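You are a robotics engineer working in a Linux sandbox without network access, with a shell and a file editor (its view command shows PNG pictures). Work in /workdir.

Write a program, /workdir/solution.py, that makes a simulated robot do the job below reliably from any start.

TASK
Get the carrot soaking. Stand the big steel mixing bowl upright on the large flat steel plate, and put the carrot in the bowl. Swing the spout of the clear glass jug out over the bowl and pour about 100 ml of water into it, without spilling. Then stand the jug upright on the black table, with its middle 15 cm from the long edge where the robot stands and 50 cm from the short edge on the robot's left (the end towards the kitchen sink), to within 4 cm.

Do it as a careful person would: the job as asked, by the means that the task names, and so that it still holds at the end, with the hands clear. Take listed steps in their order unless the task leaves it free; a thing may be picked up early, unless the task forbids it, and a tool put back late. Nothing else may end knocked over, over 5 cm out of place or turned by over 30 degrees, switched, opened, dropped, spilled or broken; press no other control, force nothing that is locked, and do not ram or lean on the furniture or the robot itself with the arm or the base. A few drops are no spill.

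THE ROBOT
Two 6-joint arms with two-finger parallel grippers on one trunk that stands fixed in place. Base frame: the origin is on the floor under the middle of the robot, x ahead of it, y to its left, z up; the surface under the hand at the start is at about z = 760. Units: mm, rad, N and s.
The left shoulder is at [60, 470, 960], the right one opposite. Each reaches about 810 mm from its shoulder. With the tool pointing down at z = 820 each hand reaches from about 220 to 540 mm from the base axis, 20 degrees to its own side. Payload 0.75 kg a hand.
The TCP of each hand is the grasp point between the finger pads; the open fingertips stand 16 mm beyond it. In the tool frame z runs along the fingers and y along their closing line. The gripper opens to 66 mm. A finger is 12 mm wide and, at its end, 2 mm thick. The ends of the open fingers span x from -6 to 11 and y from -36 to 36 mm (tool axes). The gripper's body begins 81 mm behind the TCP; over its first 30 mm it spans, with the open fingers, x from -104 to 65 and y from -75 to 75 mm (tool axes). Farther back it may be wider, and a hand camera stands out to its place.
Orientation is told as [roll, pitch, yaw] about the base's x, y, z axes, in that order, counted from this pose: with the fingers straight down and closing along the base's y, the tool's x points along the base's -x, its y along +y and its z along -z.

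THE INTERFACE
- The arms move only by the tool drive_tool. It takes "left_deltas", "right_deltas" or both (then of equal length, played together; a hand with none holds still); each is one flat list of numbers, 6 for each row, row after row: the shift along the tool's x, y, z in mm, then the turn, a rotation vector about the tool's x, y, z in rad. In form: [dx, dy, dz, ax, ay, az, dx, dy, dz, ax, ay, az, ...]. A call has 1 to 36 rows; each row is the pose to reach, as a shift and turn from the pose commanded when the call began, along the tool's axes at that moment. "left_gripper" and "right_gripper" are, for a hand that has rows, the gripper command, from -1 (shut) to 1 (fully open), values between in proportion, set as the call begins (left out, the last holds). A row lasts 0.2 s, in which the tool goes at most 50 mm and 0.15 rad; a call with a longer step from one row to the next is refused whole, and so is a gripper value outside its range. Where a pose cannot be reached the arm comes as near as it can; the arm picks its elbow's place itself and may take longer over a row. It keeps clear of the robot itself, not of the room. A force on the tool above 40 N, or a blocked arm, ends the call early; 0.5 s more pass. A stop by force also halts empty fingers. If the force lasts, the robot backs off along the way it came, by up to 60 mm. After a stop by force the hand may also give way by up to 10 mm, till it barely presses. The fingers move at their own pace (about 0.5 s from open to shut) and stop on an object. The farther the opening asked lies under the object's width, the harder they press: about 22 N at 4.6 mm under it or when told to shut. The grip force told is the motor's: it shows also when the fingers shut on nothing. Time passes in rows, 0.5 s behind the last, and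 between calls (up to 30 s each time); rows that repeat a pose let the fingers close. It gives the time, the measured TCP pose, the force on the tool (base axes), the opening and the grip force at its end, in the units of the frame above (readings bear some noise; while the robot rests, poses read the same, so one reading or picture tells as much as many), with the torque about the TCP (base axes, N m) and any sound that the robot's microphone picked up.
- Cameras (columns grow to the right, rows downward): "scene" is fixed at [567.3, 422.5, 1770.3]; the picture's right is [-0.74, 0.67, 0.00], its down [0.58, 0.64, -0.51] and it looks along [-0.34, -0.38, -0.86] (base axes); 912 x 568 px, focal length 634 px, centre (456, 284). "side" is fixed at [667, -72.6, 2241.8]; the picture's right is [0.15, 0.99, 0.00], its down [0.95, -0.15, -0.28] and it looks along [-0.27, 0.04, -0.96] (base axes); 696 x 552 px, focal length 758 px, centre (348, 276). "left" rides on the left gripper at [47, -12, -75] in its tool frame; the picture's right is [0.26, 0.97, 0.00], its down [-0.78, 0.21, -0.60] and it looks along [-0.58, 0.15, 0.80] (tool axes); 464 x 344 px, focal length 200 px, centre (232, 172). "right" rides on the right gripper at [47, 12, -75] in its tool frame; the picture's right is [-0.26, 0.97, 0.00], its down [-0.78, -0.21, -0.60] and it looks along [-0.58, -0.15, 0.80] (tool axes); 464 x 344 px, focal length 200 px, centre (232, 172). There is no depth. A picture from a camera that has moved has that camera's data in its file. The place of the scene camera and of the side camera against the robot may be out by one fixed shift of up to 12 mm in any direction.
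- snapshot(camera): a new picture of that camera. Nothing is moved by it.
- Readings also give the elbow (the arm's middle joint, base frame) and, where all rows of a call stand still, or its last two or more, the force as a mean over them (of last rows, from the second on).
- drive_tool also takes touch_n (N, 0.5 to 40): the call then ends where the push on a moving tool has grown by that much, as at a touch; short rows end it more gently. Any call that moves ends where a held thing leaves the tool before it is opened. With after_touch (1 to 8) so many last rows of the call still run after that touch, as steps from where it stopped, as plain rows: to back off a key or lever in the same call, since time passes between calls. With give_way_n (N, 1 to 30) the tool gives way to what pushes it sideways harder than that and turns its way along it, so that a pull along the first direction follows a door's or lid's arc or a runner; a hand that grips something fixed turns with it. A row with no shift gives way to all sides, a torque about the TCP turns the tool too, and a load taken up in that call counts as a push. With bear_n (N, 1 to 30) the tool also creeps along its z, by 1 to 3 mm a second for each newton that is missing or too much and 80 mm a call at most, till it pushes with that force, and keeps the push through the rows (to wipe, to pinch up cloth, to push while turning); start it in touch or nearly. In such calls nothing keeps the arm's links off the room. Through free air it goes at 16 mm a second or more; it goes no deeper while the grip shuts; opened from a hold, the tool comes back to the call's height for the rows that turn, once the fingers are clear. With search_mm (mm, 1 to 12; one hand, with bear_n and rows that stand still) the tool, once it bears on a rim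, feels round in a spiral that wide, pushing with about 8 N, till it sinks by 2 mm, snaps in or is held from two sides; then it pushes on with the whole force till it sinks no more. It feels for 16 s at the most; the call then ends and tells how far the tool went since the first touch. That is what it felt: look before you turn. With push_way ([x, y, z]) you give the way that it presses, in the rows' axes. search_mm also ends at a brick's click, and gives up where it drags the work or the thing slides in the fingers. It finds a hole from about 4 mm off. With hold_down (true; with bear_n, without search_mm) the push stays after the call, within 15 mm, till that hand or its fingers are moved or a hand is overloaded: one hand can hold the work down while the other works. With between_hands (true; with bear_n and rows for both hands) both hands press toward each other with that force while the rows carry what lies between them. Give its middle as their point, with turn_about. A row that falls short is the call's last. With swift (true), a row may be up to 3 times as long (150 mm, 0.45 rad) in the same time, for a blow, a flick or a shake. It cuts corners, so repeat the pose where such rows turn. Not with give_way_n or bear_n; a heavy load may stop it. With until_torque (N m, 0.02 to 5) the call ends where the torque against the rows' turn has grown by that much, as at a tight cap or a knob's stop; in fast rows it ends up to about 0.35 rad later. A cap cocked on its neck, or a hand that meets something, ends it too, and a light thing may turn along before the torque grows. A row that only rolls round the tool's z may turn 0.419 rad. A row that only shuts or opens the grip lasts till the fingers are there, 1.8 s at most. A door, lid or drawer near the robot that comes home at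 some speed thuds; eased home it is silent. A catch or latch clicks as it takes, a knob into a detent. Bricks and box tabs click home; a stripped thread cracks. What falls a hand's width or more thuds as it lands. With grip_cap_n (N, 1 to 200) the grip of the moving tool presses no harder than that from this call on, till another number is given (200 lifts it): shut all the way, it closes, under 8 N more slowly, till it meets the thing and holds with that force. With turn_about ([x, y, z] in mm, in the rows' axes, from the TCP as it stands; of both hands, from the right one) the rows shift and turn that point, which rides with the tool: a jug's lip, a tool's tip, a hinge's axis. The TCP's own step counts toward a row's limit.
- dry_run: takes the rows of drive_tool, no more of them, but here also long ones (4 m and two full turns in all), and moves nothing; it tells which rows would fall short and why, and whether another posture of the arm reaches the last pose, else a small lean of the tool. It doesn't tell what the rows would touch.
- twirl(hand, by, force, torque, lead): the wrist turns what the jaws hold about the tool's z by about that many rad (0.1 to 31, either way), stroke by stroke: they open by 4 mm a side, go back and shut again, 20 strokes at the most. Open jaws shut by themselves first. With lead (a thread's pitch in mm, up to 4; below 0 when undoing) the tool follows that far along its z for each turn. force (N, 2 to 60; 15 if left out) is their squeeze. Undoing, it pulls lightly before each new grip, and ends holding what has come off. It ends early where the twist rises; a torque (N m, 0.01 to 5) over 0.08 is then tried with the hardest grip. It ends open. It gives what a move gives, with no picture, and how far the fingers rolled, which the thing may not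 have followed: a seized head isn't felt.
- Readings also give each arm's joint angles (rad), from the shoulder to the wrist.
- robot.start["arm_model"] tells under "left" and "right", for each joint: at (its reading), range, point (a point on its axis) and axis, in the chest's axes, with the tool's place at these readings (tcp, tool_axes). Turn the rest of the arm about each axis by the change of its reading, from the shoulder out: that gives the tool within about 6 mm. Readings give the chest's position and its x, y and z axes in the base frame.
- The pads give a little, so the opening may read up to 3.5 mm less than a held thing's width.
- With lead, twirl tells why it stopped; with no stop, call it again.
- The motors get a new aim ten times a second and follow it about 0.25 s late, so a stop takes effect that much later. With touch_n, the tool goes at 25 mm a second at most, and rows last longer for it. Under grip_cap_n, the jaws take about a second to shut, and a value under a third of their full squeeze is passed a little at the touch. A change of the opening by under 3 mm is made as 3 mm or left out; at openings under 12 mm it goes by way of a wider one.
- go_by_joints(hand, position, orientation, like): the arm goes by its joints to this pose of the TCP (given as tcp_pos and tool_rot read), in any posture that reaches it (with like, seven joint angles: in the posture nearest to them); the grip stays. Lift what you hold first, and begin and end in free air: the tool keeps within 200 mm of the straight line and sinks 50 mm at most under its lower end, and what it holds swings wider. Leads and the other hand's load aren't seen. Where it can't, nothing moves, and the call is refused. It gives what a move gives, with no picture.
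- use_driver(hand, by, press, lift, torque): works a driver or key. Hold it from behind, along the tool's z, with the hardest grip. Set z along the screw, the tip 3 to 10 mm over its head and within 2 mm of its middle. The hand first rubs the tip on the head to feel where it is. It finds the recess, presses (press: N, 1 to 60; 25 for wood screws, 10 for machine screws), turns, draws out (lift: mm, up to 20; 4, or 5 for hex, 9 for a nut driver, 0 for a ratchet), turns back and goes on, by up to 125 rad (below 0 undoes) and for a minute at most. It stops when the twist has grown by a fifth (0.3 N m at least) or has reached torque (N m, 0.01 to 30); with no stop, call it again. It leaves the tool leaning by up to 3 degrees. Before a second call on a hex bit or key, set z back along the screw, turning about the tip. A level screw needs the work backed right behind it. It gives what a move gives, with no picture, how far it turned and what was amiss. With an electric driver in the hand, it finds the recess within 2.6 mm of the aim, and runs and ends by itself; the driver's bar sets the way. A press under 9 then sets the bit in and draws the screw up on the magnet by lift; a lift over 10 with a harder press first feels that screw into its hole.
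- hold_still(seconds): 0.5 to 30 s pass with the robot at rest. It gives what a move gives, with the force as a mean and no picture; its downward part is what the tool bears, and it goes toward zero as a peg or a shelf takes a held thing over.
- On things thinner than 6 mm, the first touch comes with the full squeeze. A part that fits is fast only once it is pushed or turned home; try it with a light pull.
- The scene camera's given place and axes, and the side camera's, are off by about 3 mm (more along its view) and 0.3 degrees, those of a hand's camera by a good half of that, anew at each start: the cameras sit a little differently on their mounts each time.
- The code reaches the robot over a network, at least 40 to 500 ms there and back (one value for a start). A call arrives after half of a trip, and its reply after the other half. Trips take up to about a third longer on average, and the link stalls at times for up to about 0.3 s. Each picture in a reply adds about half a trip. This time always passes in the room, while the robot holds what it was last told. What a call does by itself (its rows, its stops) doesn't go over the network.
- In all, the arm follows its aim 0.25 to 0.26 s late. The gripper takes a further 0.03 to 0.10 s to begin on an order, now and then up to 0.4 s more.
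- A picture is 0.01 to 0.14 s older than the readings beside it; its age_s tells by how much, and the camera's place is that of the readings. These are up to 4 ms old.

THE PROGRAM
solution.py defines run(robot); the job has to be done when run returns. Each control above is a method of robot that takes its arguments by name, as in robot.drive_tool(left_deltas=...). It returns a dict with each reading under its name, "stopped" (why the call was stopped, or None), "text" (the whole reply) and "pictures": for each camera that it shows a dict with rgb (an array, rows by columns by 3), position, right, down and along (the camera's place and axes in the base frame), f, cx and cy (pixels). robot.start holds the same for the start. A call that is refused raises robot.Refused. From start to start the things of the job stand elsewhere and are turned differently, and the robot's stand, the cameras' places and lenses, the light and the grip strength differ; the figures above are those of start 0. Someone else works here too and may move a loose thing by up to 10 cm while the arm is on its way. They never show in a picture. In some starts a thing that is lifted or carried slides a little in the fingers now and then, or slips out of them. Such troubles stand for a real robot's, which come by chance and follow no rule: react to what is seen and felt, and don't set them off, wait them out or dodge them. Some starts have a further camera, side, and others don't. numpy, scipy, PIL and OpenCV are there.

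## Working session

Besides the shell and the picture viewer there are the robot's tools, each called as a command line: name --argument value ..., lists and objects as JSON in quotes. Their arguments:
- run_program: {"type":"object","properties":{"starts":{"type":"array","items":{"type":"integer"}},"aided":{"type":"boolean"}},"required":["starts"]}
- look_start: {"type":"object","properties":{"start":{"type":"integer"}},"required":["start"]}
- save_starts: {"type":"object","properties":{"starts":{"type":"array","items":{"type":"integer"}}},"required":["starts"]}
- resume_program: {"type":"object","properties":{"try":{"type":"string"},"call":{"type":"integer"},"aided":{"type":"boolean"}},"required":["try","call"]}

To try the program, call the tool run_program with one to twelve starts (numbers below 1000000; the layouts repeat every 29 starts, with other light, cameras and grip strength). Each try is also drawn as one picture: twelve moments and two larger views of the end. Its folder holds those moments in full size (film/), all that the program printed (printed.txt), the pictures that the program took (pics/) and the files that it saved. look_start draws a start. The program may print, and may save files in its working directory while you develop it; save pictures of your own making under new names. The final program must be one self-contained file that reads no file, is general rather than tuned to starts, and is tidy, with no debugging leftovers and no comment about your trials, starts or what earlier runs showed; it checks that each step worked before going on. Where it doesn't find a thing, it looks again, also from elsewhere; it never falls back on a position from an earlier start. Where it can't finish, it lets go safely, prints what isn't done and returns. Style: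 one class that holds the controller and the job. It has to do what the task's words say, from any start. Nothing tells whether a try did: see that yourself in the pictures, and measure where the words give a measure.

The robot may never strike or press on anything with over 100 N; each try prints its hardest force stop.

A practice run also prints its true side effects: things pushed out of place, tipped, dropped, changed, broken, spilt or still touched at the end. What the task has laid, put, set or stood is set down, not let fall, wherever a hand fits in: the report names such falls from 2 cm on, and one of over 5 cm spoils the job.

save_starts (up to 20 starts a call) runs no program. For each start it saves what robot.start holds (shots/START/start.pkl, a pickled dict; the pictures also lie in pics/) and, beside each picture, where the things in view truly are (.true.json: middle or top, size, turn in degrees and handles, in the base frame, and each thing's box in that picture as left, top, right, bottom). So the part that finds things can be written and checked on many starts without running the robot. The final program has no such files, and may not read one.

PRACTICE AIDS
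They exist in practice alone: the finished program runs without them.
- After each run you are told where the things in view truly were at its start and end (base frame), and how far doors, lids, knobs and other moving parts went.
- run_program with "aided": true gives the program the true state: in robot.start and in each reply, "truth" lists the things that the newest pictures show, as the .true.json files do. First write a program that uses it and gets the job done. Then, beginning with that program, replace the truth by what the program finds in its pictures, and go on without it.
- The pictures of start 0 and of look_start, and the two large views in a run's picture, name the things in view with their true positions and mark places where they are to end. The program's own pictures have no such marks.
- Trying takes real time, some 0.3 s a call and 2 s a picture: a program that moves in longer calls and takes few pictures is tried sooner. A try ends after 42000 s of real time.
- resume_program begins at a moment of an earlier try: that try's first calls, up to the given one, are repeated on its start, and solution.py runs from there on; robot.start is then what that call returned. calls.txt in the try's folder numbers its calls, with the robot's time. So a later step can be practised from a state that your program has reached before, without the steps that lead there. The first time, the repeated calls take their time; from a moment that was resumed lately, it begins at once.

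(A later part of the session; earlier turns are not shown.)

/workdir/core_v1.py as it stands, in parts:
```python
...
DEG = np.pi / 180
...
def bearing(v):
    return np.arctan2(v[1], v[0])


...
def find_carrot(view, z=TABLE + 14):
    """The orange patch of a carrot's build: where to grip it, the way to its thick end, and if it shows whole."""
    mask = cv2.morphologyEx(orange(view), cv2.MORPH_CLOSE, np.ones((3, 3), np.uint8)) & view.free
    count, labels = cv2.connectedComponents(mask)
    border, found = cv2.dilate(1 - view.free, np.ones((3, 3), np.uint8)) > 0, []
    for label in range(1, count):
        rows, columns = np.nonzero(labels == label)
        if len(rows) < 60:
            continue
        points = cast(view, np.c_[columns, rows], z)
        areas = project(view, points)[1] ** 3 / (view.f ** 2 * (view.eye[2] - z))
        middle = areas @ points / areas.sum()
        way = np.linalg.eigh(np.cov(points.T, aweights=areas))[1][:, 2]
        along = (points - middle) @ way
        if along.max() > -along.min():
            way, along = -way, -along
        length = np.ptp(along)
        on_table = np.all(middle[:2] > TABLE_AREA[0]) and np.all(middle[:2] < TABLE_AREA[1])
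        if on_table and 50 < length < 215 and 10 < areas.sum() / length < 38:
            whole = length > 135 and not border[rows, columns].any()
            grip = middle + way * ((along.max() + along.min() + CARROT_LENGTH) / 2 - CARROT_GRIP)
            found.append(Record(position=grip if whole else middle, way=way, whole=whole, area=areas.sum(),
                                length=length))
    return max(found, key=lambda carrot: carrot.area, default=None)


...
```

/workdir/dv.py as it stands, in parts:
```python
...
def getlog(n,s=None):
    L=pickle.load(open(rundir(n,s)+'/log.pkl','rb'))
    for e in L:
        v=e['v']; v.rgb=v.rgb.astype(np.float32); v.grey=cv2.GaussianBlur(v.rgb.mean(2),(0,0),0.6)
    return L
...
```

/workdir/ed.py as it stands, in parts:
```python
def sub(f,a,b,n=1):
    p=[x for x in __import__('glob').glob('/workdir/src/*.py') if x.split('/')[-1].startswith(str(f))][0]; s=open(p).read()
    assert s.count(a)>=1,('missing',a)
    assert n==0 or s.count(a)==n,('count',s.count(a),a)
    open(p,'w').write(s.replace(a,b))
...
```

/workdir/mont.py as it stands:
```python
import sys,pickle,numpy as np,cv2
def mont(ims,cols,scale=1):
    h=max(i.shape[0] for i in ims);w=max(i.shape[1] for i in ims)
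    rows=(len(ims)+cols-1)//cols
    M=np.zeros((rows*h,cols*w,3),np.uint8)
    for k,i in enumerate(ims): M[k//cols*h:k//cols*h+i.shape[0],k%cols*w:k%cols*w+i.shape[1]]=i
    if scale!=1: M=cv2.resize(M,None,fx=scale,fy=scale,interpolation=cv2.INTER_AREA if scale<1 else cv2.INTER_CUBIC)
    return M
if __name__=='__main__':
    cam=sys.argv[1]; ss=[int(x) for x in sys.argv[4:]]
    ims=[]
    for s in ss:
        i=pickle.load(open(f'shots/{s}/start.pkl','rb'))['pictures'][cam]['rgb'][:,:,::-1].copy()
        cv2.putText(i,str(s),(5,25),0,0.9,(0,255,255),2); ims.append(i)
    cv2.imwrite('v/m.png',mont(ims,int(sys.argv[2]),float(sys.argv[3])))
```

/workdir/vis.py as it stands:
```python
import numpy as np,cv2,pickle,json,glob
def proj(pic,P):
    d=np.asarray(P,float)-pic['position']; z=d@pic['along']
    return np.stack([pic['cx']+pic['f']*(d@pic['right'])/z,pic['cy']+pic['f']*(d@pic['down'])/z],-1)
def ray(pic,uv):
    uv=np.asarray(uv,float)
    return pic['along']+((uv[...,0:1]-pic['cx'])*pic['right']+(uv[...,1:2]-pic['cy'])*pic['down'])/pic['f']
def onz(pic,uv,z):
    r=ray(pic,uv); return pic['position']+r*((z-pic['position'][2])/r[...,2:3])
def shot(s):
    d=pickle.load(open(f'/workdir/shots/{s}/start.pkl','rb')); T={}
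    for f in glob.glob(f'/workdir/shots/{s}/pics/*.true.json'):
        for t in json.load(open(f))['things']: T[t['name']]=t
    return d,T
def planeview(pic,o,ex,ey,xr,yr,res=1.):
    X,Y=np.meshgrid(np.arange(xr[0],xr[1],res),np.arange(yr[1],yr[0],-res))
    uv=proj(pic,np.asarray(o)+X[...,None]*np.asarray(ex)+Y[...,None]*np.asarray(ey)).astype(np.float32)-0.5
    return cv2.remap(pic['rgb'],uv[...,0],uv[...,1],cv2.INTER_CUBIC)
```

```bash
cd /workdir && cat src/6_job.py
```

```text
    # ------------------------------------------------------------ the bowl

    def sight_plate(self, bowl=None):
        """Measures the plate with the left camera, and the bowl if it is over it. Gives both fits."""
        view = self.watch("left", self.plate)
        if bowl is None:
            plate = search_outline(view, PLATE, self.plate, 130)
            if plate:
                self.level("left", view, plate, PLATE.height)
                edge = near_edge(view)
                if edge:
                    self.stove_line = (edge.point - plate.position) @ edge.out / edge.out[0] + plate.position[0] + STOVE
        else:
            bowl = search_outline(view, BOWL, bowl, 60)
            if not bowl:
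                raise Trouble("I don't see the bowl over the plate")
            past = hide(view, bowl.position + BOWL.points @ bowl.rot.T)
            plate = search_outline(past, PLATE, self.plate, 130, LEVELLED)
        if plate:
            self.plate = at_height(plate.position, PLATE.height)
        return plate, bowl

    def sight_bowl(self, hand):
        """Measures the standing bowl from the side, and tells the other hand if it has been moved."""
        known = self.bowl.get(hand, self.bowl.get(OTHER[hand]))
        for _ in range(3):
            view = self.watch(hand, known)
            bowl = search_outline(view, BOWL, known, 130)
            if not bowl:
                break
            moved = bowl.position - known
            if hand in self.bowl and np.linalg.norm(moved) > 25:
                self.bowl[OTHER[hand]] = self.bowl.get(OTHER[hand], known) + moved
            self.level(hand, view, bowl, BOWL.height + PLATE_THICKNESS)
            self.bowl[hand] = known = bowl.position
            if np.linalg.norm(moved) < 40:
                return view, bowl
        raise Trouble("I don't see the bowl on the plate")

    def take_bowl(self):
        guess = self.bowl.get("right", np.array([350.0, -200.0, TABLE]))
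        bowl = self.locate("right", BOWL, "bowl", guess, 1190)[1]
        self.bowl["right"] = bowl.position

        def grip_pose():
            return backed(pinch(bowl.position - Z, -120 * DEG, 129.0, 20 * DEG), -13)

        self.travel("right", *backed(grip_pose(), 65))
        view = self.look("right")
        bowl = search_outline(view, BOWL, bowl.position, 20)
        if not bowl:
            raise Trouble("the bowl is no longer where it was")
        self.level("right", view, bowl, self.standing_height(BOWL, bowl.position))
        self.move("right", backed(grip_pose(), 45))
        self.take("right", "bowl", grip_pose(), bowl, (2, 20))
        self.move("right", shifted(self.pose("right"), 45 * Z), step=8.0)
        self.check_held("right", BOWL)
        self.settle("right", self.holding("right", bowl.position + 45 * Z, np.eye(3)))

    def bowl_offset(self):
        """Where on the plate the bowl goes: clear of the stove, and a little towards the shoulder if that is far."""
        shoulder = self.arms["right"].shoulder
        offset = unit((shoulder - self.plate) * FLAT) * np.clip(apart(self.plate, shoulder) - 650, 0, 20)
        room = -20.0 if self.stove_line is None else self.stove_line - 142 - self.plate[0]
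        offset[0] = min(offset[0], room)
        return offset * min(1.0, 36 / (np.linalg.norm(offset) + 1e-9))

    def stand_bowl(self):
        if self.plate is None:
            self.plate = self.locate("left", PLATE, "plate", None, 1140)[1].position
            self.sight_plate()
        self.take_bowl()
        height = BOWL.height + PLATE_THICKNESS
        place = at_height(self.plate + self.bowl_offset(), height + 45)
        self.move("right", self.holding("right", place, np.eye(3)), step=15.0)
        seen_at = place
        for _ in range(4):
            plate, bowl = self.sight_plate(seen_at)
            if not plate:
                self.plate = None
                raise Trouble("the plate is no longer where it was")
            self.note_held("right", Record(position=self.held_pose("right")[0], rot=frame(bowl.rot[:, 2], X)))
            off = (self.plate + self.bowl_offset() - bowl.position) * FLAT
            seen_at = bowl.position + off
            place = self.held_pose("right")[0] + off
            if np.linalg.norm(off) < 25:
                break
            self.move("right", self.holding("right", place, np.eye(3)), step=10.0)
        else:
            raise Trouble("I can't line the bowl up with the plate")
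        self.bowl = {"right": place - (seen_at[2] - height) * Z, "left": at_height(seen_at, height)}
        self.set_down("right", self.bowl["right"], np.eye(3), 66)
        self.park("right")
        bowl = self.sight_plate(self.bowl["left"])[1]
        self.bowl["right"] += bowl.position - self.bowl["left"]
        self.bowl["left"] = bowl.position
        if apart(bowl.position, self.plate) > 52 or angle_between(bowl.rot[:, 2], Z) > 5 * DEG:
            raise Trouble("the bowl doesn't stand flat on the plate")

    # ------------------------------------------------------------ the carrot

    def locate_carrot(self):
        """Finds the carrot on the table, and the hand that is to take it."""
        for hand in ("right", "left") if self.carrot is None or self.carrot[1] < -180 else ("left", "right"):
            for spot in self.spots(hand, np.array([350.0, -450.0, TABLE]) if self.carrot is None else self.carrot):
                tool_x = -X
                if apart(spot, self.arms[hand].shoulder) > 720:
                    continue
                if apart(spot, self.bowl[hand]) < 350:
                    self.park(OTHER[hand])
                for _ in range(3):
                    self.hover(hand, at_height(spot, TABLE), 1120, tool_x)
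                    carrot = find_carrot(self.look(hand))
                    if carrot is None:
                        break
                    self.carrot = carrot.position
                    if carrot.whole and apart(carrot.position, spot) < 150:
                        return hand, carrot
                    spot, tool_x = carrot.position, carrot.way
            self.park(hand)
        raise Trouble("I don't find the carrot")

    def carrot_grip(self, hand, carrot):
        """The pose that grips the carrot, leaning away from the stove, and towards the shoulder if it is far."""
        arm, position = self.arms[hand], at_height(carrot.position, TABLE + 20)
        outward = unit((position - arm.shoulder) * FLAT)
        for reach in np.arange(0, 0.7, 0.05):
            rot = frame(-Z + 0.1 * (X + carrot.way[0] * carrot.way) + reach * outward, carrot.way)
            if stretch(arm, position, rot) < STRETCH:
                return position, rot
        raise Trouble("the carrot is out of reach")

    def take_carrot(self, hand, carrot):
        self.travel(hand, *shifted(backed(self.carrot_grip(hand, carrot), 130), 30 * carrot.way))
        closer = find_carrot(self.look(hand))
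        if not closer or not closer.whole or apart(closer.position, carrot.position) > 30 or closer.way @ carrot.way < 0.9:
            raise Trouble("the carrot is no longer where it was")
        pose = self.carrot_grip(hand, closer)
        self.move(hand, backed(pose, 45))
        self.take(hand, "carrot", pose, Record(position=pose[0], rot=frame(Z, closer.way)), (12, 40))
        self.move(hand, backed(self.pose(hand), 70), step=12.0)

    def carrot_release(self, hand):
        """The pose that lays the carrot in the bowl, thick end first and nearest, or None if the bowl is too far."""
        arm, bowl = self.arms[hand], self.bowl[hand]
        home = unit((arm.shoulder - bowl) * FLAT)
        least = np.arcsin(self.held[hand].rot[0, 2]) + 12 * DEG
        for lean in np.arange(np.clip(least, 10 * DEG, 28 * DEG), 31 * DEG, 2 * DEG):
            pose = at_height(bowl + 8 * home, TABLE + 50), frame(-np.cos(lean) * Z - np.sin(lean) * home, home)
            if stretch(arm, *pose) < STRETCH + (15 if lean > 28 * DEG else 0):
                return pose
        return None

    def hand_over_carrot(self, hand):
        """Lays the carrot beside the bowl, where the other hand reaches it."""
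        self.carrot = at_height([self.bowl[hand][0] - 30, self.bowl[hand][1] + 290 * SIDE[hand]], TABLE + 20)
        rot = frame(Z, self.arms[OTHER[hand]].shoulder - self.carrot)
        self.travel(hand, *self.holding(hand, self.carrot + 70 * Z, rot), step=20.0)
        self.set_down(hand, self.carrot + 3 * Z, rot, 60)
        self.park(hand)

    def carrot_in_bowl(self, hand):
        view, bowl = self.sight_bowl(hand)
        rows, columns = np.nonzero(orange(view) & view.free)
        pixels = np.c_[columns, rows]
        in_mouth = np.linalg.norm(cast(view, pixels, bowl.position[2]) - bowl.position, axis=1) < 120
        on_floor = np.linalg.norm((cast(view, pixels, TABLE + 28) - bowl.position) * FLAT, axis=1) < 95
        return (in_mouth & on_floor).sum() > 250

    def put_carrot(self):
        if self.carrot is not None and self.carrot_in_bowl("left"):
            return
        for _ in range(2):
            hand, carrot = self.locate_carrot()
            self.take_carrot(hand, carrot)
            if self.carrot_release(hand):
                break
            self.hand_over_carrot(hand)
        else:
            raise Trouble("neither hand reaches into the bowl")
        position, rot = self.carrot_release(hand)
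        home = unit(rot[:, 0] * FLAT)
        self.travel(hand, at_height(position + 250 * home, 945), rot, step=20.0)
        self.sight_bowl(OTHER[hand])
        pose = self.carrot_release(hand)
        if pose is None:
            raise Trouble("the bowl is out of reach")
        self.move(hand, (at_height(pose[0] + 25 * home, 945), pose[1]), shifted(pose, 25 * Z), step=15.0)
        self.settle(hand, pose, step=5.0)
        del self.held[hand]
        self.grip(hand, 50)
        self.move(hand, shifted(pose, 30 * Z), (at_height(pose[0] + 40 * home, 1000), pose[1]), step=15.0)
        self.grip(hand, 66, 3)
        self.park(hand)
        if not self.carrot_in_bowl(OTHER[hand]):
            raise Trouble("I don't see the carrot in the bowl")

    # ------------------------------------------------------------ the jug

    def locate_jug(self):
        """Finds the jug; the x axis of the fit points to its spout."""
        guess = self.bowl["left"] + 230 * Y if self.jug is None else self.jug
        view, jug = self.locate("left", JUG, "jug", guess, 1190)
        for tool_x in (X, Y, -Y, -X, None):
            self.jug = jug.position
            scores = handle_scores(view, Record(position=jug.position, rot=np.eye(3)))
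            best = int(np.argmax(scores))
            if scores[best] > max(0.55, np.roll(scores, -best)[20:-20].max() + 0.25):
                jug.rot = frame(Z, -heading(best * DEG))
                return jug
            if tool_x is not None:
                self.hover("left", jug.position, 1190, tool_x)
                view = self.look("left")
                jug = search_outline(view, JUG, jug.position, 130, LEVELLED) or jug
        raise Trouble("I don't see the jug's handle")

    def take_jug(self):
        """Pinches the jug's neck beside the handle, on the side that leaves the wrist room to turn."""
        jug = self.locate_jug()

        def grip_pose(side):
            return pinch(jug.position - 10 * Z, bearing(-jug.rot[:, 0]) - side * JUG_GRIP, 44.5, 4 * DEG)

        side = min((1, -1), key=lambda s: max(2.6, abs(posture(self.arms["left"], *grip_pose(s))[0][5])))
        self.travel("left", *backed(grip_pose(side), 100))
        closer = search_outline(self.look("left"), JUG, jug.position, 20, LEVELLED)
        if not closer:
            raise Trouble("the jug is no longer where it was")
        jug.position = closer.position
        self.grip("left", 40, 3)
        self.move("left", backed(grip_pose(side), 60))
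        self.take("left", "jug", grip_pose(side), jug, (2, 12))
        self.held["left"].side = side
        self.check_held("left", JUG)
        self.held["left"].home = self.held_pose("left")[0], jug.rot
        self.move("left", shifted(self.pose("left"), 30 * Z), step=6.0)
        self.check_held("left", JUG)

    def lift_jug(self):
        """Raises the jug's foot over the height of the bowl, keeping away from it."""
        position, rot = self.held_pose("left")
        away = unit((position - self.bowl["left"]) * FLAT) * np.clip(240 - apart(position, self.bowl["left"]), 0, 30)
        self.move("left", self.holding("left", position + away + 20 * Z, upright(rot)),
                  self.holding("left", at_height(position + away, JUG_CARRIED), upright(rot)), step=12.0)

    def jug_axes(self, tilt):
        """The jug tilts roughly towards the left shoulder, with the pinched side on top."""
        way = heading(bearing(self.arms["left"].shoulder - self.bowl["left"]) - 37 * DEG)
        return turn(np.cross(Z, way) * tilt) @ frame(Z, way) @ turn(self.held["left"].side * (JUG_GRIP - 5 * DEG) * Z)

    def lack_of_height(self, position, rot):
        """How far the jug has to rise from this pose to stay clear of the bowl; the more upright, the more room."""
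        hull, bowl = position + JUG_HULL @ rot.T, self.bowl["left"]
        beyond = np.maximum(np.linalg.norm((hull - bowl) * FLAT, axis=1) - 150, 0)
        room = 38 + 35 * max(rot[2, 2], 0) ** 2
        return (bowl[2] + room - np.minimum(1.5 * beyond, 25) - hull[:, 2]).max()

    def pour_pose(self, tilt, joints):
        """The tool's pose with the jug at this tilt just above the bowl, with the upper arm where these joints have it.

        The shoulder can hold the jug that far out but can't lift it there, so the elbow and the wrist do the pouring.
        """
        elbow, wrist = forward(self.arms["left"], joints)[2][[2, 4]]
        length, out = np.linalg.norm(wrist - elbow), unit((wrist - elbow) * FLAT)
        rot = self.jug_axes(tilt)
        tcp, tool = self.holding("left", np.zeros(3), rot)
        to_jug, rise = WRIST * tool[:, 2] - tcp, 0.0
        for _ in range(8):
            position = elbow + out * np.sqrt(length ** 2 - rise ** 2) + rise * Z + to_jug
            rise = np.clip(rise + self.lack_of_height(position, rot), -0.9 * length, 0.53 * length)
        return position + tcp, tool

    def swing_out_jug(self):
        """Carries the upright jug over the bowl, to where tilting will bring its lip over the bowl's middle."""
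        rot = self.jug_axes(86 * DEG)
        position = self.bowl["left"] - rot @ JUG_LIP
        position = position + self.lack_of_height(position, rot) * Z
        joints, miss = posture(self.arms["left"], *self.holding("left", position, rot))
        if miss > 5:
            raise Trouble("the bowl is out of reach")
        pose = self.pour_pose(0.0, joints)
        self.travel("left", *pose, step=15.0, swing=0.07)
        self.move("left", pose)

    def jug_tilt(self):
        return angle_between(self.held_pose("left")[1][:, 2], Z)

    def tilt_jug(self, tilt, swing=0.05):
        now, joints = self.jug_tilt(), self.joints("left")
        tilts = np.linspace(now, tilt, 2 + int(abs(tilt - now) / (5 * DEG)))[1:]
        self.move("left", *(self.pour_pose(t, joints) for t in tilts), step=15.0, swing=swing)

    def water_tint(self):
        """Looks into the bowl past the jug, and makes sure that the bowl is still there."""
        position, rot = self.held_pose("left")
        view = hide(self.look("right"), position + self.bowl["right"] - self.bowl["left"] + JUG_HULL @ rot.T)
        bowl = fit_outline(view, BOWL, self.bowl["right"], np.eye(3), LEVELLED)
        if bowl.fit < 0.6:
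            raise Trouble("the bowl is no longer where it was")
        return wall_tint(view, bowl)

    def pour_water(self):
        self.park("left")
        self.sight_bowl("right")
        self.take_jug()
        self.lift_jug()
        self.sight_bowl("right")
        self.swing_out_jug()
        for tilt in (30 * DEG, 55 * DEG):
            self.tilt_jug(tilt)
            self.check_held("left", JUG)
        self.tilt_jug(SWUNG_OUT)
        if self.dry is None:
            self.dry = self.water_tint()
        tilt, poured = 68 * DEG, pool_volume(self.dry, self.water_tint())
        while poured < WANTED_ML - 6 and tilt < 108 * DEG:
            tilt += np.clip((WANTED_ML - poured) / 40, 0.5, 1.5) * DEG
            self.tilt_jug(tilt, swing=0.01)
            self.wait(2.0)
            poured = pool_volume(self.dry, self.water_tint())
            print(f"tilt {tilt / DEG:.1f} poured {poured:.0f}")
        self.tilt_jug(tilt - 15 * DEG)
        self.wait(3.0)
        poured = pool_volume(self.dry, self.water_tint())
        self.tilt_jug(0.0)
        print(f"The bowl holds about {poured:.0f} ml of water.")
        if poured < WANTED_ML - 25:
            raise Trouble("too little water has come out")

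    def survey(self, spot):
        """Looks along the table's left end. Gives the view and the jug's place, if the edges show."""
        for height in range(1220, 1130, -10):
            eye = np.array([spot[0] - 10, spot[1] + 180, height])
            pose = camera_pose(eye, at_height(eye - 60 * X, TABLE), heading(165 * DEG), 1)
            if posture(self.arms["left"], *pose)[1] < 1:
                break
        self.travel("left", *pose)
        view = self.look("left")
        self.square("left", view)
        return view, find_goal(view)

    def find_place(self):
        for spot in ((380, 380), (380, 470), (330, 320), (330, 420)):
            self.goal = self.survey(spot)[1]
            if self.goal is not None:
                return
        raise Trouble("I don't see the table's edges")

    def stand_jug(self):
        self.park("right")
        if "left" not in self.held:
            self.take_jug()
        spout = -X * self.held["left"].side
        rot, place = frame(Z, spout), at_height(self.goal + JUG_MIDDLE * spout, self.held["left"].home[0][2])
        height = max(self.held_pose("left")[0][2], place[2] + 30)
        self.travel("left", *self.holding("left", at_height(place, height), rot), step=15.0, swing=0.07)
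        self.check_held("left", JUG)
        self.held["left"].home = place, rot
        self.move("left", self.holding("left", place + 30 * Z, rot), step=12.0, swing=0.05)
        self.set_down("left", place, rot, 40)
        self.grip("left", 66, 3)
        self.jug = place
        view, goal = self.survey(self.goal)
        jug = search_outline(view, JUG, place, 60, LEVELLED)
        if goal is None or jug is None:
            raise Trouble("I don't see the jug at its place")
        off = (goal + JUG_MIDDLE * spout - jug.position) * FLAT
        self.goal = self.goal + off
        print(f"The jug stands {np.linalg.norm(off):.0f} mm from its place.")
        if np.linalg.norm(off) > 18:
            raise Trouble("the jug stands off its place")

    # ------------------------------------------------------------ the whole job

    def let_go(self):
        """Puts back what the hands hold and takes them out of the way."""
        for hand in sorted(HANDS, key=lambda h: h not in self.held):
            if hand in self.held:
                if self.held[hand].name == "jug" and self.jug_tilt() > 15 * DEG:
                    self.tilt_jug(0.0)
                position, rot = self.held[hand].home
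                height = max(self.held_pose(hand)[0][2], position[2] + 30)
                self.travel(hand, *self.holding(hand, at_height(position, height), rot), step=15.0, swing=0.07)
                self.set_down(hand, position, rot, 40)
            elif self.opening(hand) < 35:
                self.grip(hand, 40)
            self.park(hand)
            self.grip(hand, 66, 3)

    def attempt(self, name, step, times, tidy):
        """Tries a step up to so many times, tidying up before each new try. True if it has worked."""
        for count in range(times):
            try:
                if count:
                    tidy()
                step()
                return True
            except (Trouble, self.robot.Refused) as trouble:
                print(f"Trying to {name}: {trouble}.")
        return False

    def run(self):
        steps = [("stand the bowl on the plate", self.stand_bowl),
                 ("put the carrot in the bowl", self.put_carrot),
                 ("find the jug's place", self.find_place),
                 ("pour the water", self.pour_water),
                 ("stand the jug at its place", self.stand_jug)]
        for index, (name, step) in enumerate(steps):
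            if not self.attempt(name, step, 6, self.let_go):
                self.attempt("let go", self.let_go, 3, lambda: self.wait(1.0))
                print("Not done: " + ", ".join(name for name, _ in steps[index:]) + ".")
                return
        print("Done.")


def run(robot):
    CarrotSoak(robot).run()
```

```bash
cd /workdir && cat dbg.py ed.py dv.py sh.py pick.py build.sh lay.py
```

```text
# development wrapper: logs what the program sees against the truth
import sys,copy,glob,pickle,traceback; sys.path.insert(0,'/workdir')
import core
from core import *
np.set_printoptions(suppress=True,precision=1,linewidth=200)
class Dbg(CarrotSoak):
    def __init__(s,robot):
        s.T={}; s.mem={}; s.calls=[]; s.log=[]; s.depth=0; s.ncall=0
        class P:
            Refused=robot.Refused; start=robot.start
            def __getattr__(p,n):
                def call(**k):
                    s.mem[s.ncall]=copy.deepcopy({a:b for a,b in vars(s).items() if a not in ('robot','state','log','mem','calls','T')})
                    r=getattr(robot,n)(**k); s.ncall+=1; s.got(r); s.calls.append((s.ncall,n,k,{a:b for a,b in r.items() if a not in('pictures','truth')}))
                    if r.get('stopped'): s.say('STOP',n,r['stopped'].split('(the read')[0],r['left_force'],r['right_force'])
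                    for l in r['text'].split('\n'):
                        if 'sound' in l.lower(): s.say('SOUND',l)
                    return r
                return call
        super().__init__(P()); s.got(robot.start)
    def dump(s):
        pickle.dump(s.log,open('log.pkl','wb')); pickle.dump(dict(mem=s.mem,calls=s.calls,arm_model=s.robot.start['arm_model']),open('mem.pkl','wb'))
    def got(s,r):
        tr=r.get('truth') or []
        for t in (tr if isinstance(tr,list) else tr.values()): s.T[t['name']]=t
    def say(s,*a): print(f"[{s.ncall} {s.state['time_s']:.0f}s]",*a)
    def tr(s,n):
        t={'bowl':'steel mixing bowl','plate':'large steel plate','jug':'glass jug','carrot':'carrot'}[n]; t=s.T.get(t)
        if not t: return None
        return t
    def brief(s,n):
        t=s.tr(n); return '' if not t else f"{n} {[int(x) for x in t['centre']]} y{t['yaw']:.0f} t{t['tilt']} z{int(t['foot_top_z'][0])}"
    def look(s,hand):
        v=super().look(hand); w=Record(**vars(v)); w.rgb=np.uint8(v.rgb); w.grey=None
        s.log.append(dict(n=s.ncall,hand=hand,by=sys._getframe(1).f_code.co_name+'<'+sys._getframe(2).f_code.co_name,v=w,T=dict(s.T),pose=s.pose(hand),bowl=dict(s.bowl),held={h:s.held_pose(h) for h in s.held},w=s.opening(hand)))
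        return v
    def locate(s,hand,shape,name,*a):
        v,f=super().locate(hand,shape,name,*a); s.say('locate',name,f.position,'%.2f/%.2f'%(f.fit,f.seen),s.brief(name)); return v,f
    def sight_plate(s,bowl=None):
        p,b=super().sight_plate(bowl); s.say('plate',s.plate,p and '%.2f/%.2f'%(p.fit,p.seen),s.brief('plate'),'stove',s.stove_line and round(s.stove_line),*(() if b is None else ('bowl',b.position,'t%.1f'%(angle_between(b.rot[:,2],Z)/DEG),s.brief('bowl')))); return p,b
    def sight_bowl(s,hand):
        v,b=super().sight_bowl(hand); s.say('sight_bowl',hand,b.position,'%.2f/%.2f'%(b.fit,b.seen),s.brief('bowl'),s.brief('carrot')); return v,b
    def take(s,hand,name,pose,thing,widths):
        try: super().take(hand,name,pose,thing,widths)
        finally: s.say('take',name,hand,'err',s.pose(hand)[0]-pose[0],'w',s.opening(hand),'F',s.state[hand+'_grasp_force'],thing.position,'%.0f'%(bearing(thing.rot[:,0])/DEG),s.brief(name))
    def check_held(s,hand,shape):
        r=super().check_held(hand,shape); h=s.held[hand]; s.say('held',r,h.position,h.rot[:,2]/DEG,'tilt %.1f'%(angle_between(s.held_pose(hand)[1][:,2],Z)/DEG),s.held_pose(hand)[0],s.brief(h.name)); return r
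    def survey(s,spot):
        v,g=super().survey(spot); t=s.T.get('black glass table'); s.say('survey',g,t and np.array(t['top'])+[20,470,0],s.brief('jug')); return v,g
def run(robot,cls=Dbg):
    import contextlib
    with open('dbg.txt','w') as f, contextlib.redirect_stdout(f):
        c=cls(robot)
        try: c.run()
        except Exception: traceback.print_exc(file=sys.stdout)
        finally: c.dump()
    L=[l[:160] for l in open('dbg.txt').read().split('\n') if l and not l.startswith(('[','tilt'))]; print('\n'.join(L[-8:]))
def resume(robot,run,start,call,cls=Dbg):
    M=pickle.load(open(glob.glob(f'/workdir/runs/{run:03d}_start{start}')[0]+'/mem.pkl','rb'))
    now=robot.start
    class R:
        Refused=robot.Refused; start={**now,'arm_model':M['arm_model']}
        def __getattr__(p,n): return getattr(robot,n)
    c=cls(R()); vars(c).update(M['mem'][call]); c.model=M['arm_model']; return c
def sub(f,a,b,n=1):
    p=[x for x in __import__('glob').glob('/workdir/src/*.py') if x.split('/')[-1].startswith(str(f))][0]; s=open(p).read()
    assert s.count(a)>=1,('missing',a)
    assert n==0 or s.count(a)==n,('count',s.count(a),a)
    open(p,'w').write(s.replace(a,b))
def cut(f,a,b,new):
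    p=[x for x in __import__('glob').glob('/workdir/src/*.py') if x.split('/')[-1].startswith(str(f))][0]; s=open(p).read()
    i=s.index(a); j=s.index(b,i) if b else len(s); open(p,'w').write(s[:i]+new+s[j:])
from core import *
import core,pickle,json,glob,time
from vis import shot
from mont import mont
def view_of(pic,cam):
    f=[] if cam not in('left','right') else [np.array(o)*[1 if cam=='left' else -1,1]+[0 if cam=='left' else 463,0] for o in OPEN_FINGERS]
    return prepare(pic,f)
def paint(v,sets,sc=2,crop=None):
    im=cv2.resize(np.clip(v.rgb,0,255).astype(np.uint8)[:,:,::-1].copy(),None,fx=sc,fy=sc,interpolation=cv2.INTER_CUBIC)
    for P,col in sets:
        uv,d=project(v,P)
        for (u,w),k in zip(uv,d):
            if k>5 and abs(u)<3000 and abs(w)<3000: cv2.circle(im,(int(((u+0.5)*sc-0.5)*16),int(((w+0.5)*sc-0.5)*16)),16,col,-1,cv2.LINE_AA,4)
    return im
def pts(shape,f): return f.position+shape.points@f.rot.T
def T_(T,n): return [v for k,v in T.items() if n in k][0]
def rundir(a,s=None): return sorted(glob.glob(f'/workdir/runs/{int(a):03d}_start{"*" if s is None else s}'))[0]
def loadpic(path):
    p=json.load(open(path[:-4]+'.json')); p['rgb']=cv2.imread(path)[:,:,::-1].copy(); return view_of(p,path[:-4].split('_')[-1])
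def label(im,t): cv2.putText(im,str(t),(5,18),0,0.6,(0,255,255),2); return im
np.set_printoptions(suppress=True,precision=1,linewidth=200)
def getlog(n,s=None):
    L=pickle.load(open(rundir(n,s)+'/log.pkl','rb'))
    for e in L:
        v=e['v']; v.rgb=v.rgb.astype(np.float32); v.grey=cv2.GaussianBlur(v.rgb.mean(2),(0,0),0.6)
    return L
def show(n,s,idx=None,cols=4,sc=1,out='v/m.png'):
    L=getlog(n,s); ims=[]
    for k in (idx if idx is not None else range(len(L))):
        if k>=len(L): break
        e=L[k]; im=paint(e['v'],[],sc); m=cv2.resize(e['v'].free,None,fx=sc,fy=sc,interpolation=0)
        cv2.drawContours(im,cv2.findContours(m,cv2.RETR_LIST,cv2.CHAIN_APPROX_SIMPLE)[0],-1,(0,160,0),1)
        ims.append(label(im,f"{k%len(L)} [{e['n']}] {e['hand'][0]} {e['by'][:30]}"))
    cv2.imwrite(out,mont(ims,cols))
def getmem(run,st): return pickle.load(open(rundir(run,st)+'/mem.pkl','rb'))
def rawview(e,M):
    r=M['calls'][e['n']-2][3]; h=e['hand']
    p=np.array(r[h+'_tcp_pos']); R=Rotation.from_euler('xyz',r[h+'_tool_rot']).as_matrix()@DOWN
    m=M['mem'].get(e['n']-1); q=inverse(m['read_arms'][h],p,R,np.array(r[h+'_joint angles'])[JOINTS])[0]
    tp,tR=e['pose']; fix=R@tR.T
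    v=Record(**vars(e['v'])); v.eye=p+fix@(v.eye-tp); v.axes=v.axes@fix.T; return v
import sys
from dv import *
a=sys.argv; idx=None
if len(a)>3:
    idx=[]
    for x in a[3:]: idx+= list(range(*map(int,x.split(':')))) if ':' in x else [int(x)]
show(int(a[1]),int(a[2]),idx)
# python pick.py RUN:START:pattern[:slice] ...
import sys,re
from dv import *
ims=[]
for a in sys.argv[1:]:
    p=a.split(':'); L=list(enumerate(getlog(int(p[0]),int(p[1])))); S=[(k,e) for k,e in L if re.search(p[2],e['by'])]
    if len(p)>3: S=[S[int(i)] for i in p[3].split(',') if -len(S)<=int(i)<len(S)]
    for k,e in S:
        im=paint(e['v'],[],1); ims.append(label(im,f"s{p[1]} {k} [{e['n']}] {e['by'][:22]}"))
cv2.imwrite('v/m.png',mont(ims,min(4,len(ims))))
cat src/[0-9]_*.py > core.py
from dv import *
def truth(s):
    T={}
    for f in glob.glob(f'/workdir/shots/{s}/pics/*.true.json'):
        for t in json.load(open(f))['things']: T[t['name']]=t
    return T
def layout(s):
    T=truth(s); j=T['glass jug']
    return Record(plate=np.array(T['large steel plate']['centre']),jug=np.array(j['centre'])+26.4*heading(j['yaw']*DEG),yaw=j['yaw'],bowl=np.array(T['steel mixing bowl']['centre']),
      carrot=T.get('carrot',{}).get('centre'),goal=np.array(T['black glass table']['top'])+[20,470,0])
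if __name__=='__main__':
  for s in range(29):
    l=layout(s); p=l.plate
    print(s,'plate',p[:2],'dL %.0f dR %.0f'%(apart(p,[60,470]),apart(p,[60,-470])),'brg %.0f'%(bearing(np.array([60,470,0])-p)/DEG),'jug',l.jug[:2],'dL %.0f'%apart(l.jug,[60,470]),'yaw',l.yaw,'bowl',l.bowl[:2],'dR %.0f'%apart(l.bowl,[60,-470]),'carrot',l.carrot and l.carrot[:2],'goal',l.goal[:2])
```

```bash
cd /workdir && ls runs | tail -40 && cat runs/022_start20/dbg.txt | cut -c1-220 | head -120
```

```text
003_start0
004_start1
005_start1
005_start117
005_start30
005_start59
005_start88
006_start1
007_start0
007_start8
008_start0
009_start0
010_start0
011_start0
012_start0
013_start10
013_start18
013_start36
014_start10
014_start18
014_start36
015_start10
015_start18
015_start2
015_start25
015_start27
015_start3
015_start4
015_start6
016_start0
017_start0
018_start0
019_start0
020_start18
021_start0
021_start18
022_start18
022_start20
[4 3s] locate plate [411.5  80.9 783.1] 0.81/0.90 plate [413, 84, 772] y-2 t0 z760
[6 11s] plate [397.6  79.5 782. ] 0.89/0.93 plate [413, 84, 772] y-2 t0 z760 stove 511
[8 13s] locate bowl [ 345.7 -203.4  882.4] 0.91/0.74 bowl [348, -209, 822] y174 t0 z760
[13 22s] take bowl right err [-1.3 -0.5 -2.7] w 14.5 F 33.1 [ 348.6 -216.   880.4] 1 bowl [351, -207, 823] y173 t0 z759
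[15 24s] held True [ -2.3 124.9  25.6] [  1.5  18.5 -54.2] tilt 0.8 [ 348.8 -216.4  925.4] bowl [350, -211, 869] y172 t0 z805
[18 30s] plate [397.6  79.5 782. ] None plate [413, 84, 772] y-2 t0 z760 stove 511 bowl [361.3  80.6 923.3] t1.1 bowl [373, 84, 862] y170 t1 z796
Trying to stand the bowl on the plate: the plate is no longer where it was.
[34 62s] locate plate [409.4  83.8 782.4] 0.88/0.90 plate [413, 84, 772] y-2 t0 z760
[36 70s] plate [398.  80. 782.] 0.90/0.94 plate [413, 84, 772] y-2 t0 z760 stove 510
[38 73s] locate bowl [ 353.2 -200.6  882.6] 0.92/0.77 bowl [351, -205, 822] y171 t0 z760
[45 84s] take bowl right err [4.6 2.1 5.7] w 4.0 F 32.9 [ 351.3 -212.7  881.1] 0 bowl [351, -201, 825] y172 t0 z761
[47 85s] held True [  4.  117.4  32.2] [ -1.5  20.7 -53.4] tilt 1.7 [ 347.3 -214.8  924.2] bowl [346, -207, 865] y172 t1 z799
[51 92s] plate [398.  80. 782.] None plate [413, 84, 772] y-2 t0 z760 stove 510 bowl [359.5  83.  910.8] t3.3 bowl [372, 83, 849] y170 t4 z776
Trying to stand the bowl on the plate: the plate is no longer where it was.
[67 124s] locate plate [411.   84.3 782.9] 0.86/0.89 plate [413, 84, 772] y-2 t0 z760
[69 132s] plate [397.8  79.8 782. ] 0.87/0.94 plate [413, 84, 772] y-2 t0 z760 stove 510
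[71 135s] locate bowl [ 359.1 -190.   882.7] 0.88/0.77 bowl [356, -194, 822] y170 t0 z760
[78 146s] take bowl right err [0.4 0.3 3. ] w 4.0 F 33.4 [ 357.5 -202.6  880.9] 0 bowl [354, -193, 823] y172 t0 z759
[80 148s] held True [  2.8 118.   30.3] [ -0.5  20.  -53.7] tilt 0.7 [ 352.5 -205.3  922.7] bowl [352, -197, 864] y172 t0 z800
[84 154s] plate [397.8  79.8 782. ] None plate [413, 84, 772] y-2 t0 z760 stove 510 bowl [355.5  81.9 919.4] t1.1 bowl [368, 85, 857] y170 t2 z790
Trying to stand the bowl on the plate: the plate is no longer where it was.
[98 185s] locate plate [410.   87.  781.4] 0.85/0.88 plate [413, 84, 772] y-2 t0 z760
[100 192s] plate [398.1  80.2 782. ] 0.90/0.96 plate [413, 84, 772] y-2 t0 z760 stove 512
[102 196s] locate bowl [ 364.4 -185.2  882.4] 0.88/0.77 bowl [360, -189, 822] y172 t0 z760
[109 207s] take bowl right err [0.4 1.4 3.5] w 3.5 F 33.3 [ 363.3 -197.5  878.9] 0 bowl [359, -186, 824] y173 t2 z756
[111 208s] held True [  1.6 117.9  30.8] [ -0.3  20.2 -53.6] tilt 0.8 [ 358.1 -198.3  922.5] bowl [357, -190, 863] y172 t1 z799
[115 215s] plate [398.1  80.2 782. ] None plate [413, 84, 772] y-2 t0 z760 stove 512 bowl [359.2  81.1 912.2] t2.8 bowl [371, 82, 850] y170 t4 z779
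Trying to stand the bowl on the plate: the plate is no longer where it was.
[129 246s] locate plate [412.6  89.2 782.5] 0.86/0.88 plate [413, 84, 772] y-2 t0 z760
[131 253s] plate [397.6  80.1 782. ] 0.89/0.95 plate [413, 84, 772] y-2 t0 z760 stove 511
[133 256s] locate bowl [ 369.2 -172.9  882.6] 0.85/0.76 bowl [364, -177, 822] y161 t0 z760
[140 267s] take bowl right err [-1.4 -1.4  3.8] w 4.5 F 32.8 [ 366.  -185.6  881.3] 0 bowl [360, -174, 828] y163 t3 z759
[142 269s] held True [  2.5 119.4  26.3] [ -0.7  17.6 -54.5] tilt 1.8 [ 362.9 -190.1  926.5] bowl [362, -179, 867] y163 t2 z799
[147 276s] plate [385.2  70.9 782. ] 0.80/0.18 plate [413, 84, 772] y-2 t0 z760 stove 511 bowl [353.4  82.8 929.2] t1.6 bowl [369, 85, 866] y162 t2 z798
[157 292s] plate [417.   93.8 782. ] 0.75/0.16 plate [414, 87, 772] y-2 t0 z760 stove 511 bowl [373.3  75.7 889.8] t0.0 bowl [385, 81, 826] y162 t0 z764
[164 304s] take carrot right err [-0.3 -0.9 -2.2] w 27.0 F 32.7 [ 313.8 -466.2  780. ] -42 carrot [295, -447, 776] y-40 t3 z759
[167 311s] sight_bowl left [373.5  75.5 889.1] 0.95/0.98 bowl [385, 81, 826] y162 t0 z764 carrot [267, -119, 956] y-119 t27 z904
[176 331s] sight_bowl left [373.1  75.4 888.7] 0.90/0.98 bowl [385, 81, 826] y162 t0 z764 carrot [397, 96, 808] y-119 t19 z765
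[178 339s] survey [375.3 364.3 760. ] [370. 370. 760.] jug [386, 285, 873] y-180 t0 z760
[181 347s] sight_bowl right [384.9  77.6 882. ] 0.83/0.85 bowl [385, 81, 826] y162 t0 z764 carrot [397, 96, 808] y-119 t19 z765
[183 350s] locate jug [356.2 289.5 952. ] 0.86/1.00 jug [386, 285, 873] y-180 t0 z760
[190 362s] take jug left err [ 0.1 -0.5  0.1] w 3.2 F 32.9 [354.8 289.7 953.2] -180 jug [385, 282, 874] y-173 t2 z757
[191 362s] held True [ 6.5 43.6 -9.3] [  0.9   2.1 -57.3] tilt 1.8 [352.8 282.5 955.3] jug [385, 282, 874] y-173 t2 z757
[193 365s] held True [  6.   43.3 -10. ] [  0.5   2.9 -57.2] tilt 2.7 [353.6 283.4 976.9] jug [383, 284, 894] y-173 t4 z775
[195 369s] sight_bowl right [385.6  77.3 883.5] 0.82/0.85 bowl [385, 81, 826] y162 t0 z764 carrot [397, 96, 808] y-119 t19 z765
[199 377s] held True [  5.7  42.7 -11.2] [ -0.3   2.6 -57.2] tilt 28.1 [ 416.7  163.  1137.1] jug [435, 103, 1071] y128 t27 z920
[201 381s] held True [  6.6  42.3 -13.3] [ -0.1  -1.5 -57.3] tilt 49.6 [ 439.3   74.5 1087.6] jug [461, -10, 1052] y135 t50 z896
tilt 69.5 poured 0
tilt 71.0 poured 0
tilt 72.5 poured 0
tilt 74.0 poured 0
tilt 75.5 poured 0
tilt 77.0 poured 0
tilt 78.5 poured 0
tilt 80.0 poured 0
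tilt 81.5 poured 0
tilt 83.0 poured 51
tilt 84.2 poured 86
tilt 84.7 poured 99
The bowl holds about 104 ml of water.
[247 455s] held True [ 4.3 43.5 -2.9] [ -2.    5.7 -57. ] tilt 8.5 [ 360.   371.  1141.8] jug [395, 361, 1061] y-172 t8 z937
[256 471s] survey [373.4 364.2 760. ] [370. 370. 760.] jug [386, 364, 873] y-171 t0 z760
The jug stands 4 mm from its place.
Done.
```

```bash
cd /workdir && cat > t15.py <<'E'
from dv import *
L=getlog(22,20)
for k in ('glass jug','steel mixing bowl','carrot'): print(L[-1]['T'][k])
print(list(L[-1]['T']))
E
python t15.py; ls runs/022_start20; cat runs/022_start20/printed.txt | tail
```

```text
{'name': 'glass jug', 'centre': [386.0, 364.0, 873.0], 'size': [179.0, 124.0, 226.0], 'yaw': -171.0, 'tilt': 0, 'foot_top_z': [760.0, 986.0]}
{'name': 'steel mixing bowl', 'centre': [385.0, 81.0, 826.0], 'size': [260.0, 256.0, 125.0], 'yaw': 162.0, 'tilt': 0, 'foot_top_z': [764.0, 889.0]}
{'name': 'carrot', 'centre': [397.0, 96.0, 808.0], 'size': [167.0, 33.0, 32.0], 'yaw': -119.0, 'tilt': 19, 'foot_top_z': [766.0, 851.0]}
['steel mixing bowl', 'large steel plate', 'carrot', 'glass jug', 'black glass table', 'big burner knob', 'small burner knob', 'banana leaf', 'white plate', 'steel spoon', 'batter tub', 'beetroot idli', 'idli pot lid', 'idli stand', 'idli dish', 'cauliflower', 'idli pot', 'beetroot piece', 'canister lid', 'steel canister', 'mixer cord', 'steel dish', 'mixer plug', 'beetroot', 'green pan', 'glass pan lid', 'tall glass']
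calls.txt
dbg.txt
film
film.png
log.pkl
mem.pkl
pics
printed.txt
solution.py
Trying to stand the bowl on the plate: the plate is no longer where it was.
Trying to stand the bowl on the plate: the plate is no longer where it was.
Trying to stand the bowl on the plate: the plate is no longer where it was.
Trying to stand the bowl on the plate: the plate is no longer where it was.
The bowl holds about 104 ml of water.
The jug stands 4 mm from its place.
Done.
```

```bash
cd /workdir && cp -r src src_bak3 && cat > e1.py <<'E'
from ed import *
sub(3,'''        rows, columns = np.nonzero(labels == label)
        if len(rows) < 60:
            continue
''','''        patch = np.uint8(labels == label)
        if patch.sum() < 60:
            continue
        rows, columns = np.nonzero(cv2.fillPoly(patch, [cv2.convexHull(cv2.findNonZero(patch))], 1))
''')
E
python e1.py && sh build.sh && cat > t16.py <<'E'
from dv import *
import core_v1
ims=[]
for r,s in [(22,18),(22,20),(21,0),(21,18),(20,18)]:
    try: L=getlog(r,s)
    except Exception as e: print(e); continue
    for k,e in enumerate(L):
        if 'carrot' in e['by'].split('<')[0]:
            t=e['T']['carrot']; out=[]
            for m in (core_v1,core):
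                c=m.find_carrot(e['v']); out.append(c and f"{c.position[:2]} way {bearing(c.way)/DEG:.0f} whole {c.whole} L {c.length:.0f} A {c.area:.0f}")
            print(r,s,k,e['by'][:14],t['centre'][:2],t['yaw'],*out,sep=' | ')
E
python t16.py
```

```text
22 | 18 | 8 | locate_carrot< | [304.0, -465.0] | 161.0 | [ 295.1 -460.3] way 160 whole False L 160 A 3596 | [ 292.7 -459.3] way 160 whole False L 160 A 4067
22 | 18 | 9 | locate_carrot< | [304.0, -465.0] | 161.0 | [ 318.4 -471.9] way -17 whole True L 164 A 2674 | [ 278.5 -456.4] way 161 whole True L 165 A 4232
22 | 18 | 10 | take_carrot<pu | [304.0, -465.0] | 161.0 | [ 273.3 -460.4] way 160 whole True L 175 A 2879 | [ 273.8 -458.3] way 159 whole True L 175 A 4334
22 | 18 | 12 | locate_carrot< | [304.0, -465.0] | 161.0 | [ 316.6 -471.9] way -17 whole True L 176 A 2500 | [ 276.3 -457. ] way 162 whole True L 176 A 4459
22 | 18 | 13 | take_carrot<pu | [304.0, -465.0] | 161.0 | [ 275.1 -461.2] way 160 whole True L 171 A 2857 | [ 275.7 -459.3] way 160 whole True L 171 A 4180
22 | 18 | 15 | locate_carrot< | [304.0, -465.0] | 161.0 | [ 318.8 -472.6] way -17 whole True L 170 A 2529 | [ 278.5 -457.5] way 161 whole True L 170 A 4266
22 | 18 | 16 | take_carrot<pu | [304.0, -465.0] | 161.0 | [ 268.5 -461.6] way 160 whole True L 182 A 2114 | [ 270.  -457.5] way 160 whole True L 182 A 4572
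22 | 18 | 18 | locate_carrot< | [304.0, -465.0] | 161.0 | [ 278.3 -457.7] way 162 whole True L 168 A 3032 | [ 278.9 -455.8] way 160 whole True L 168 A 4123
22 | 18 | 19 | take_carrot<pu | [304.0, -465.0] | 161.0 | [ 272.3 -452.9] way 160 whole True L 156 A 3148 | [ 272.5 -452.1] way 160 whole True L 156 A 4023
22 | 20 | 34 | locate_carrot< | [293.0, -449.0] | -41.0 | [ 322.3 -462.3] way -43 whole True L 158 A 3857 | [ 322.4 -462.2] way -43 whole True L 158 A 4113
22 | 20 | 35 | take_carrot<pu | [293.0, -449.0] | -41.0 | [ 313.8 -466.2] way -42 whole True L 154 A 3476 | [ 314.  -466.1] way -42 whole True L 154 A 3868
```

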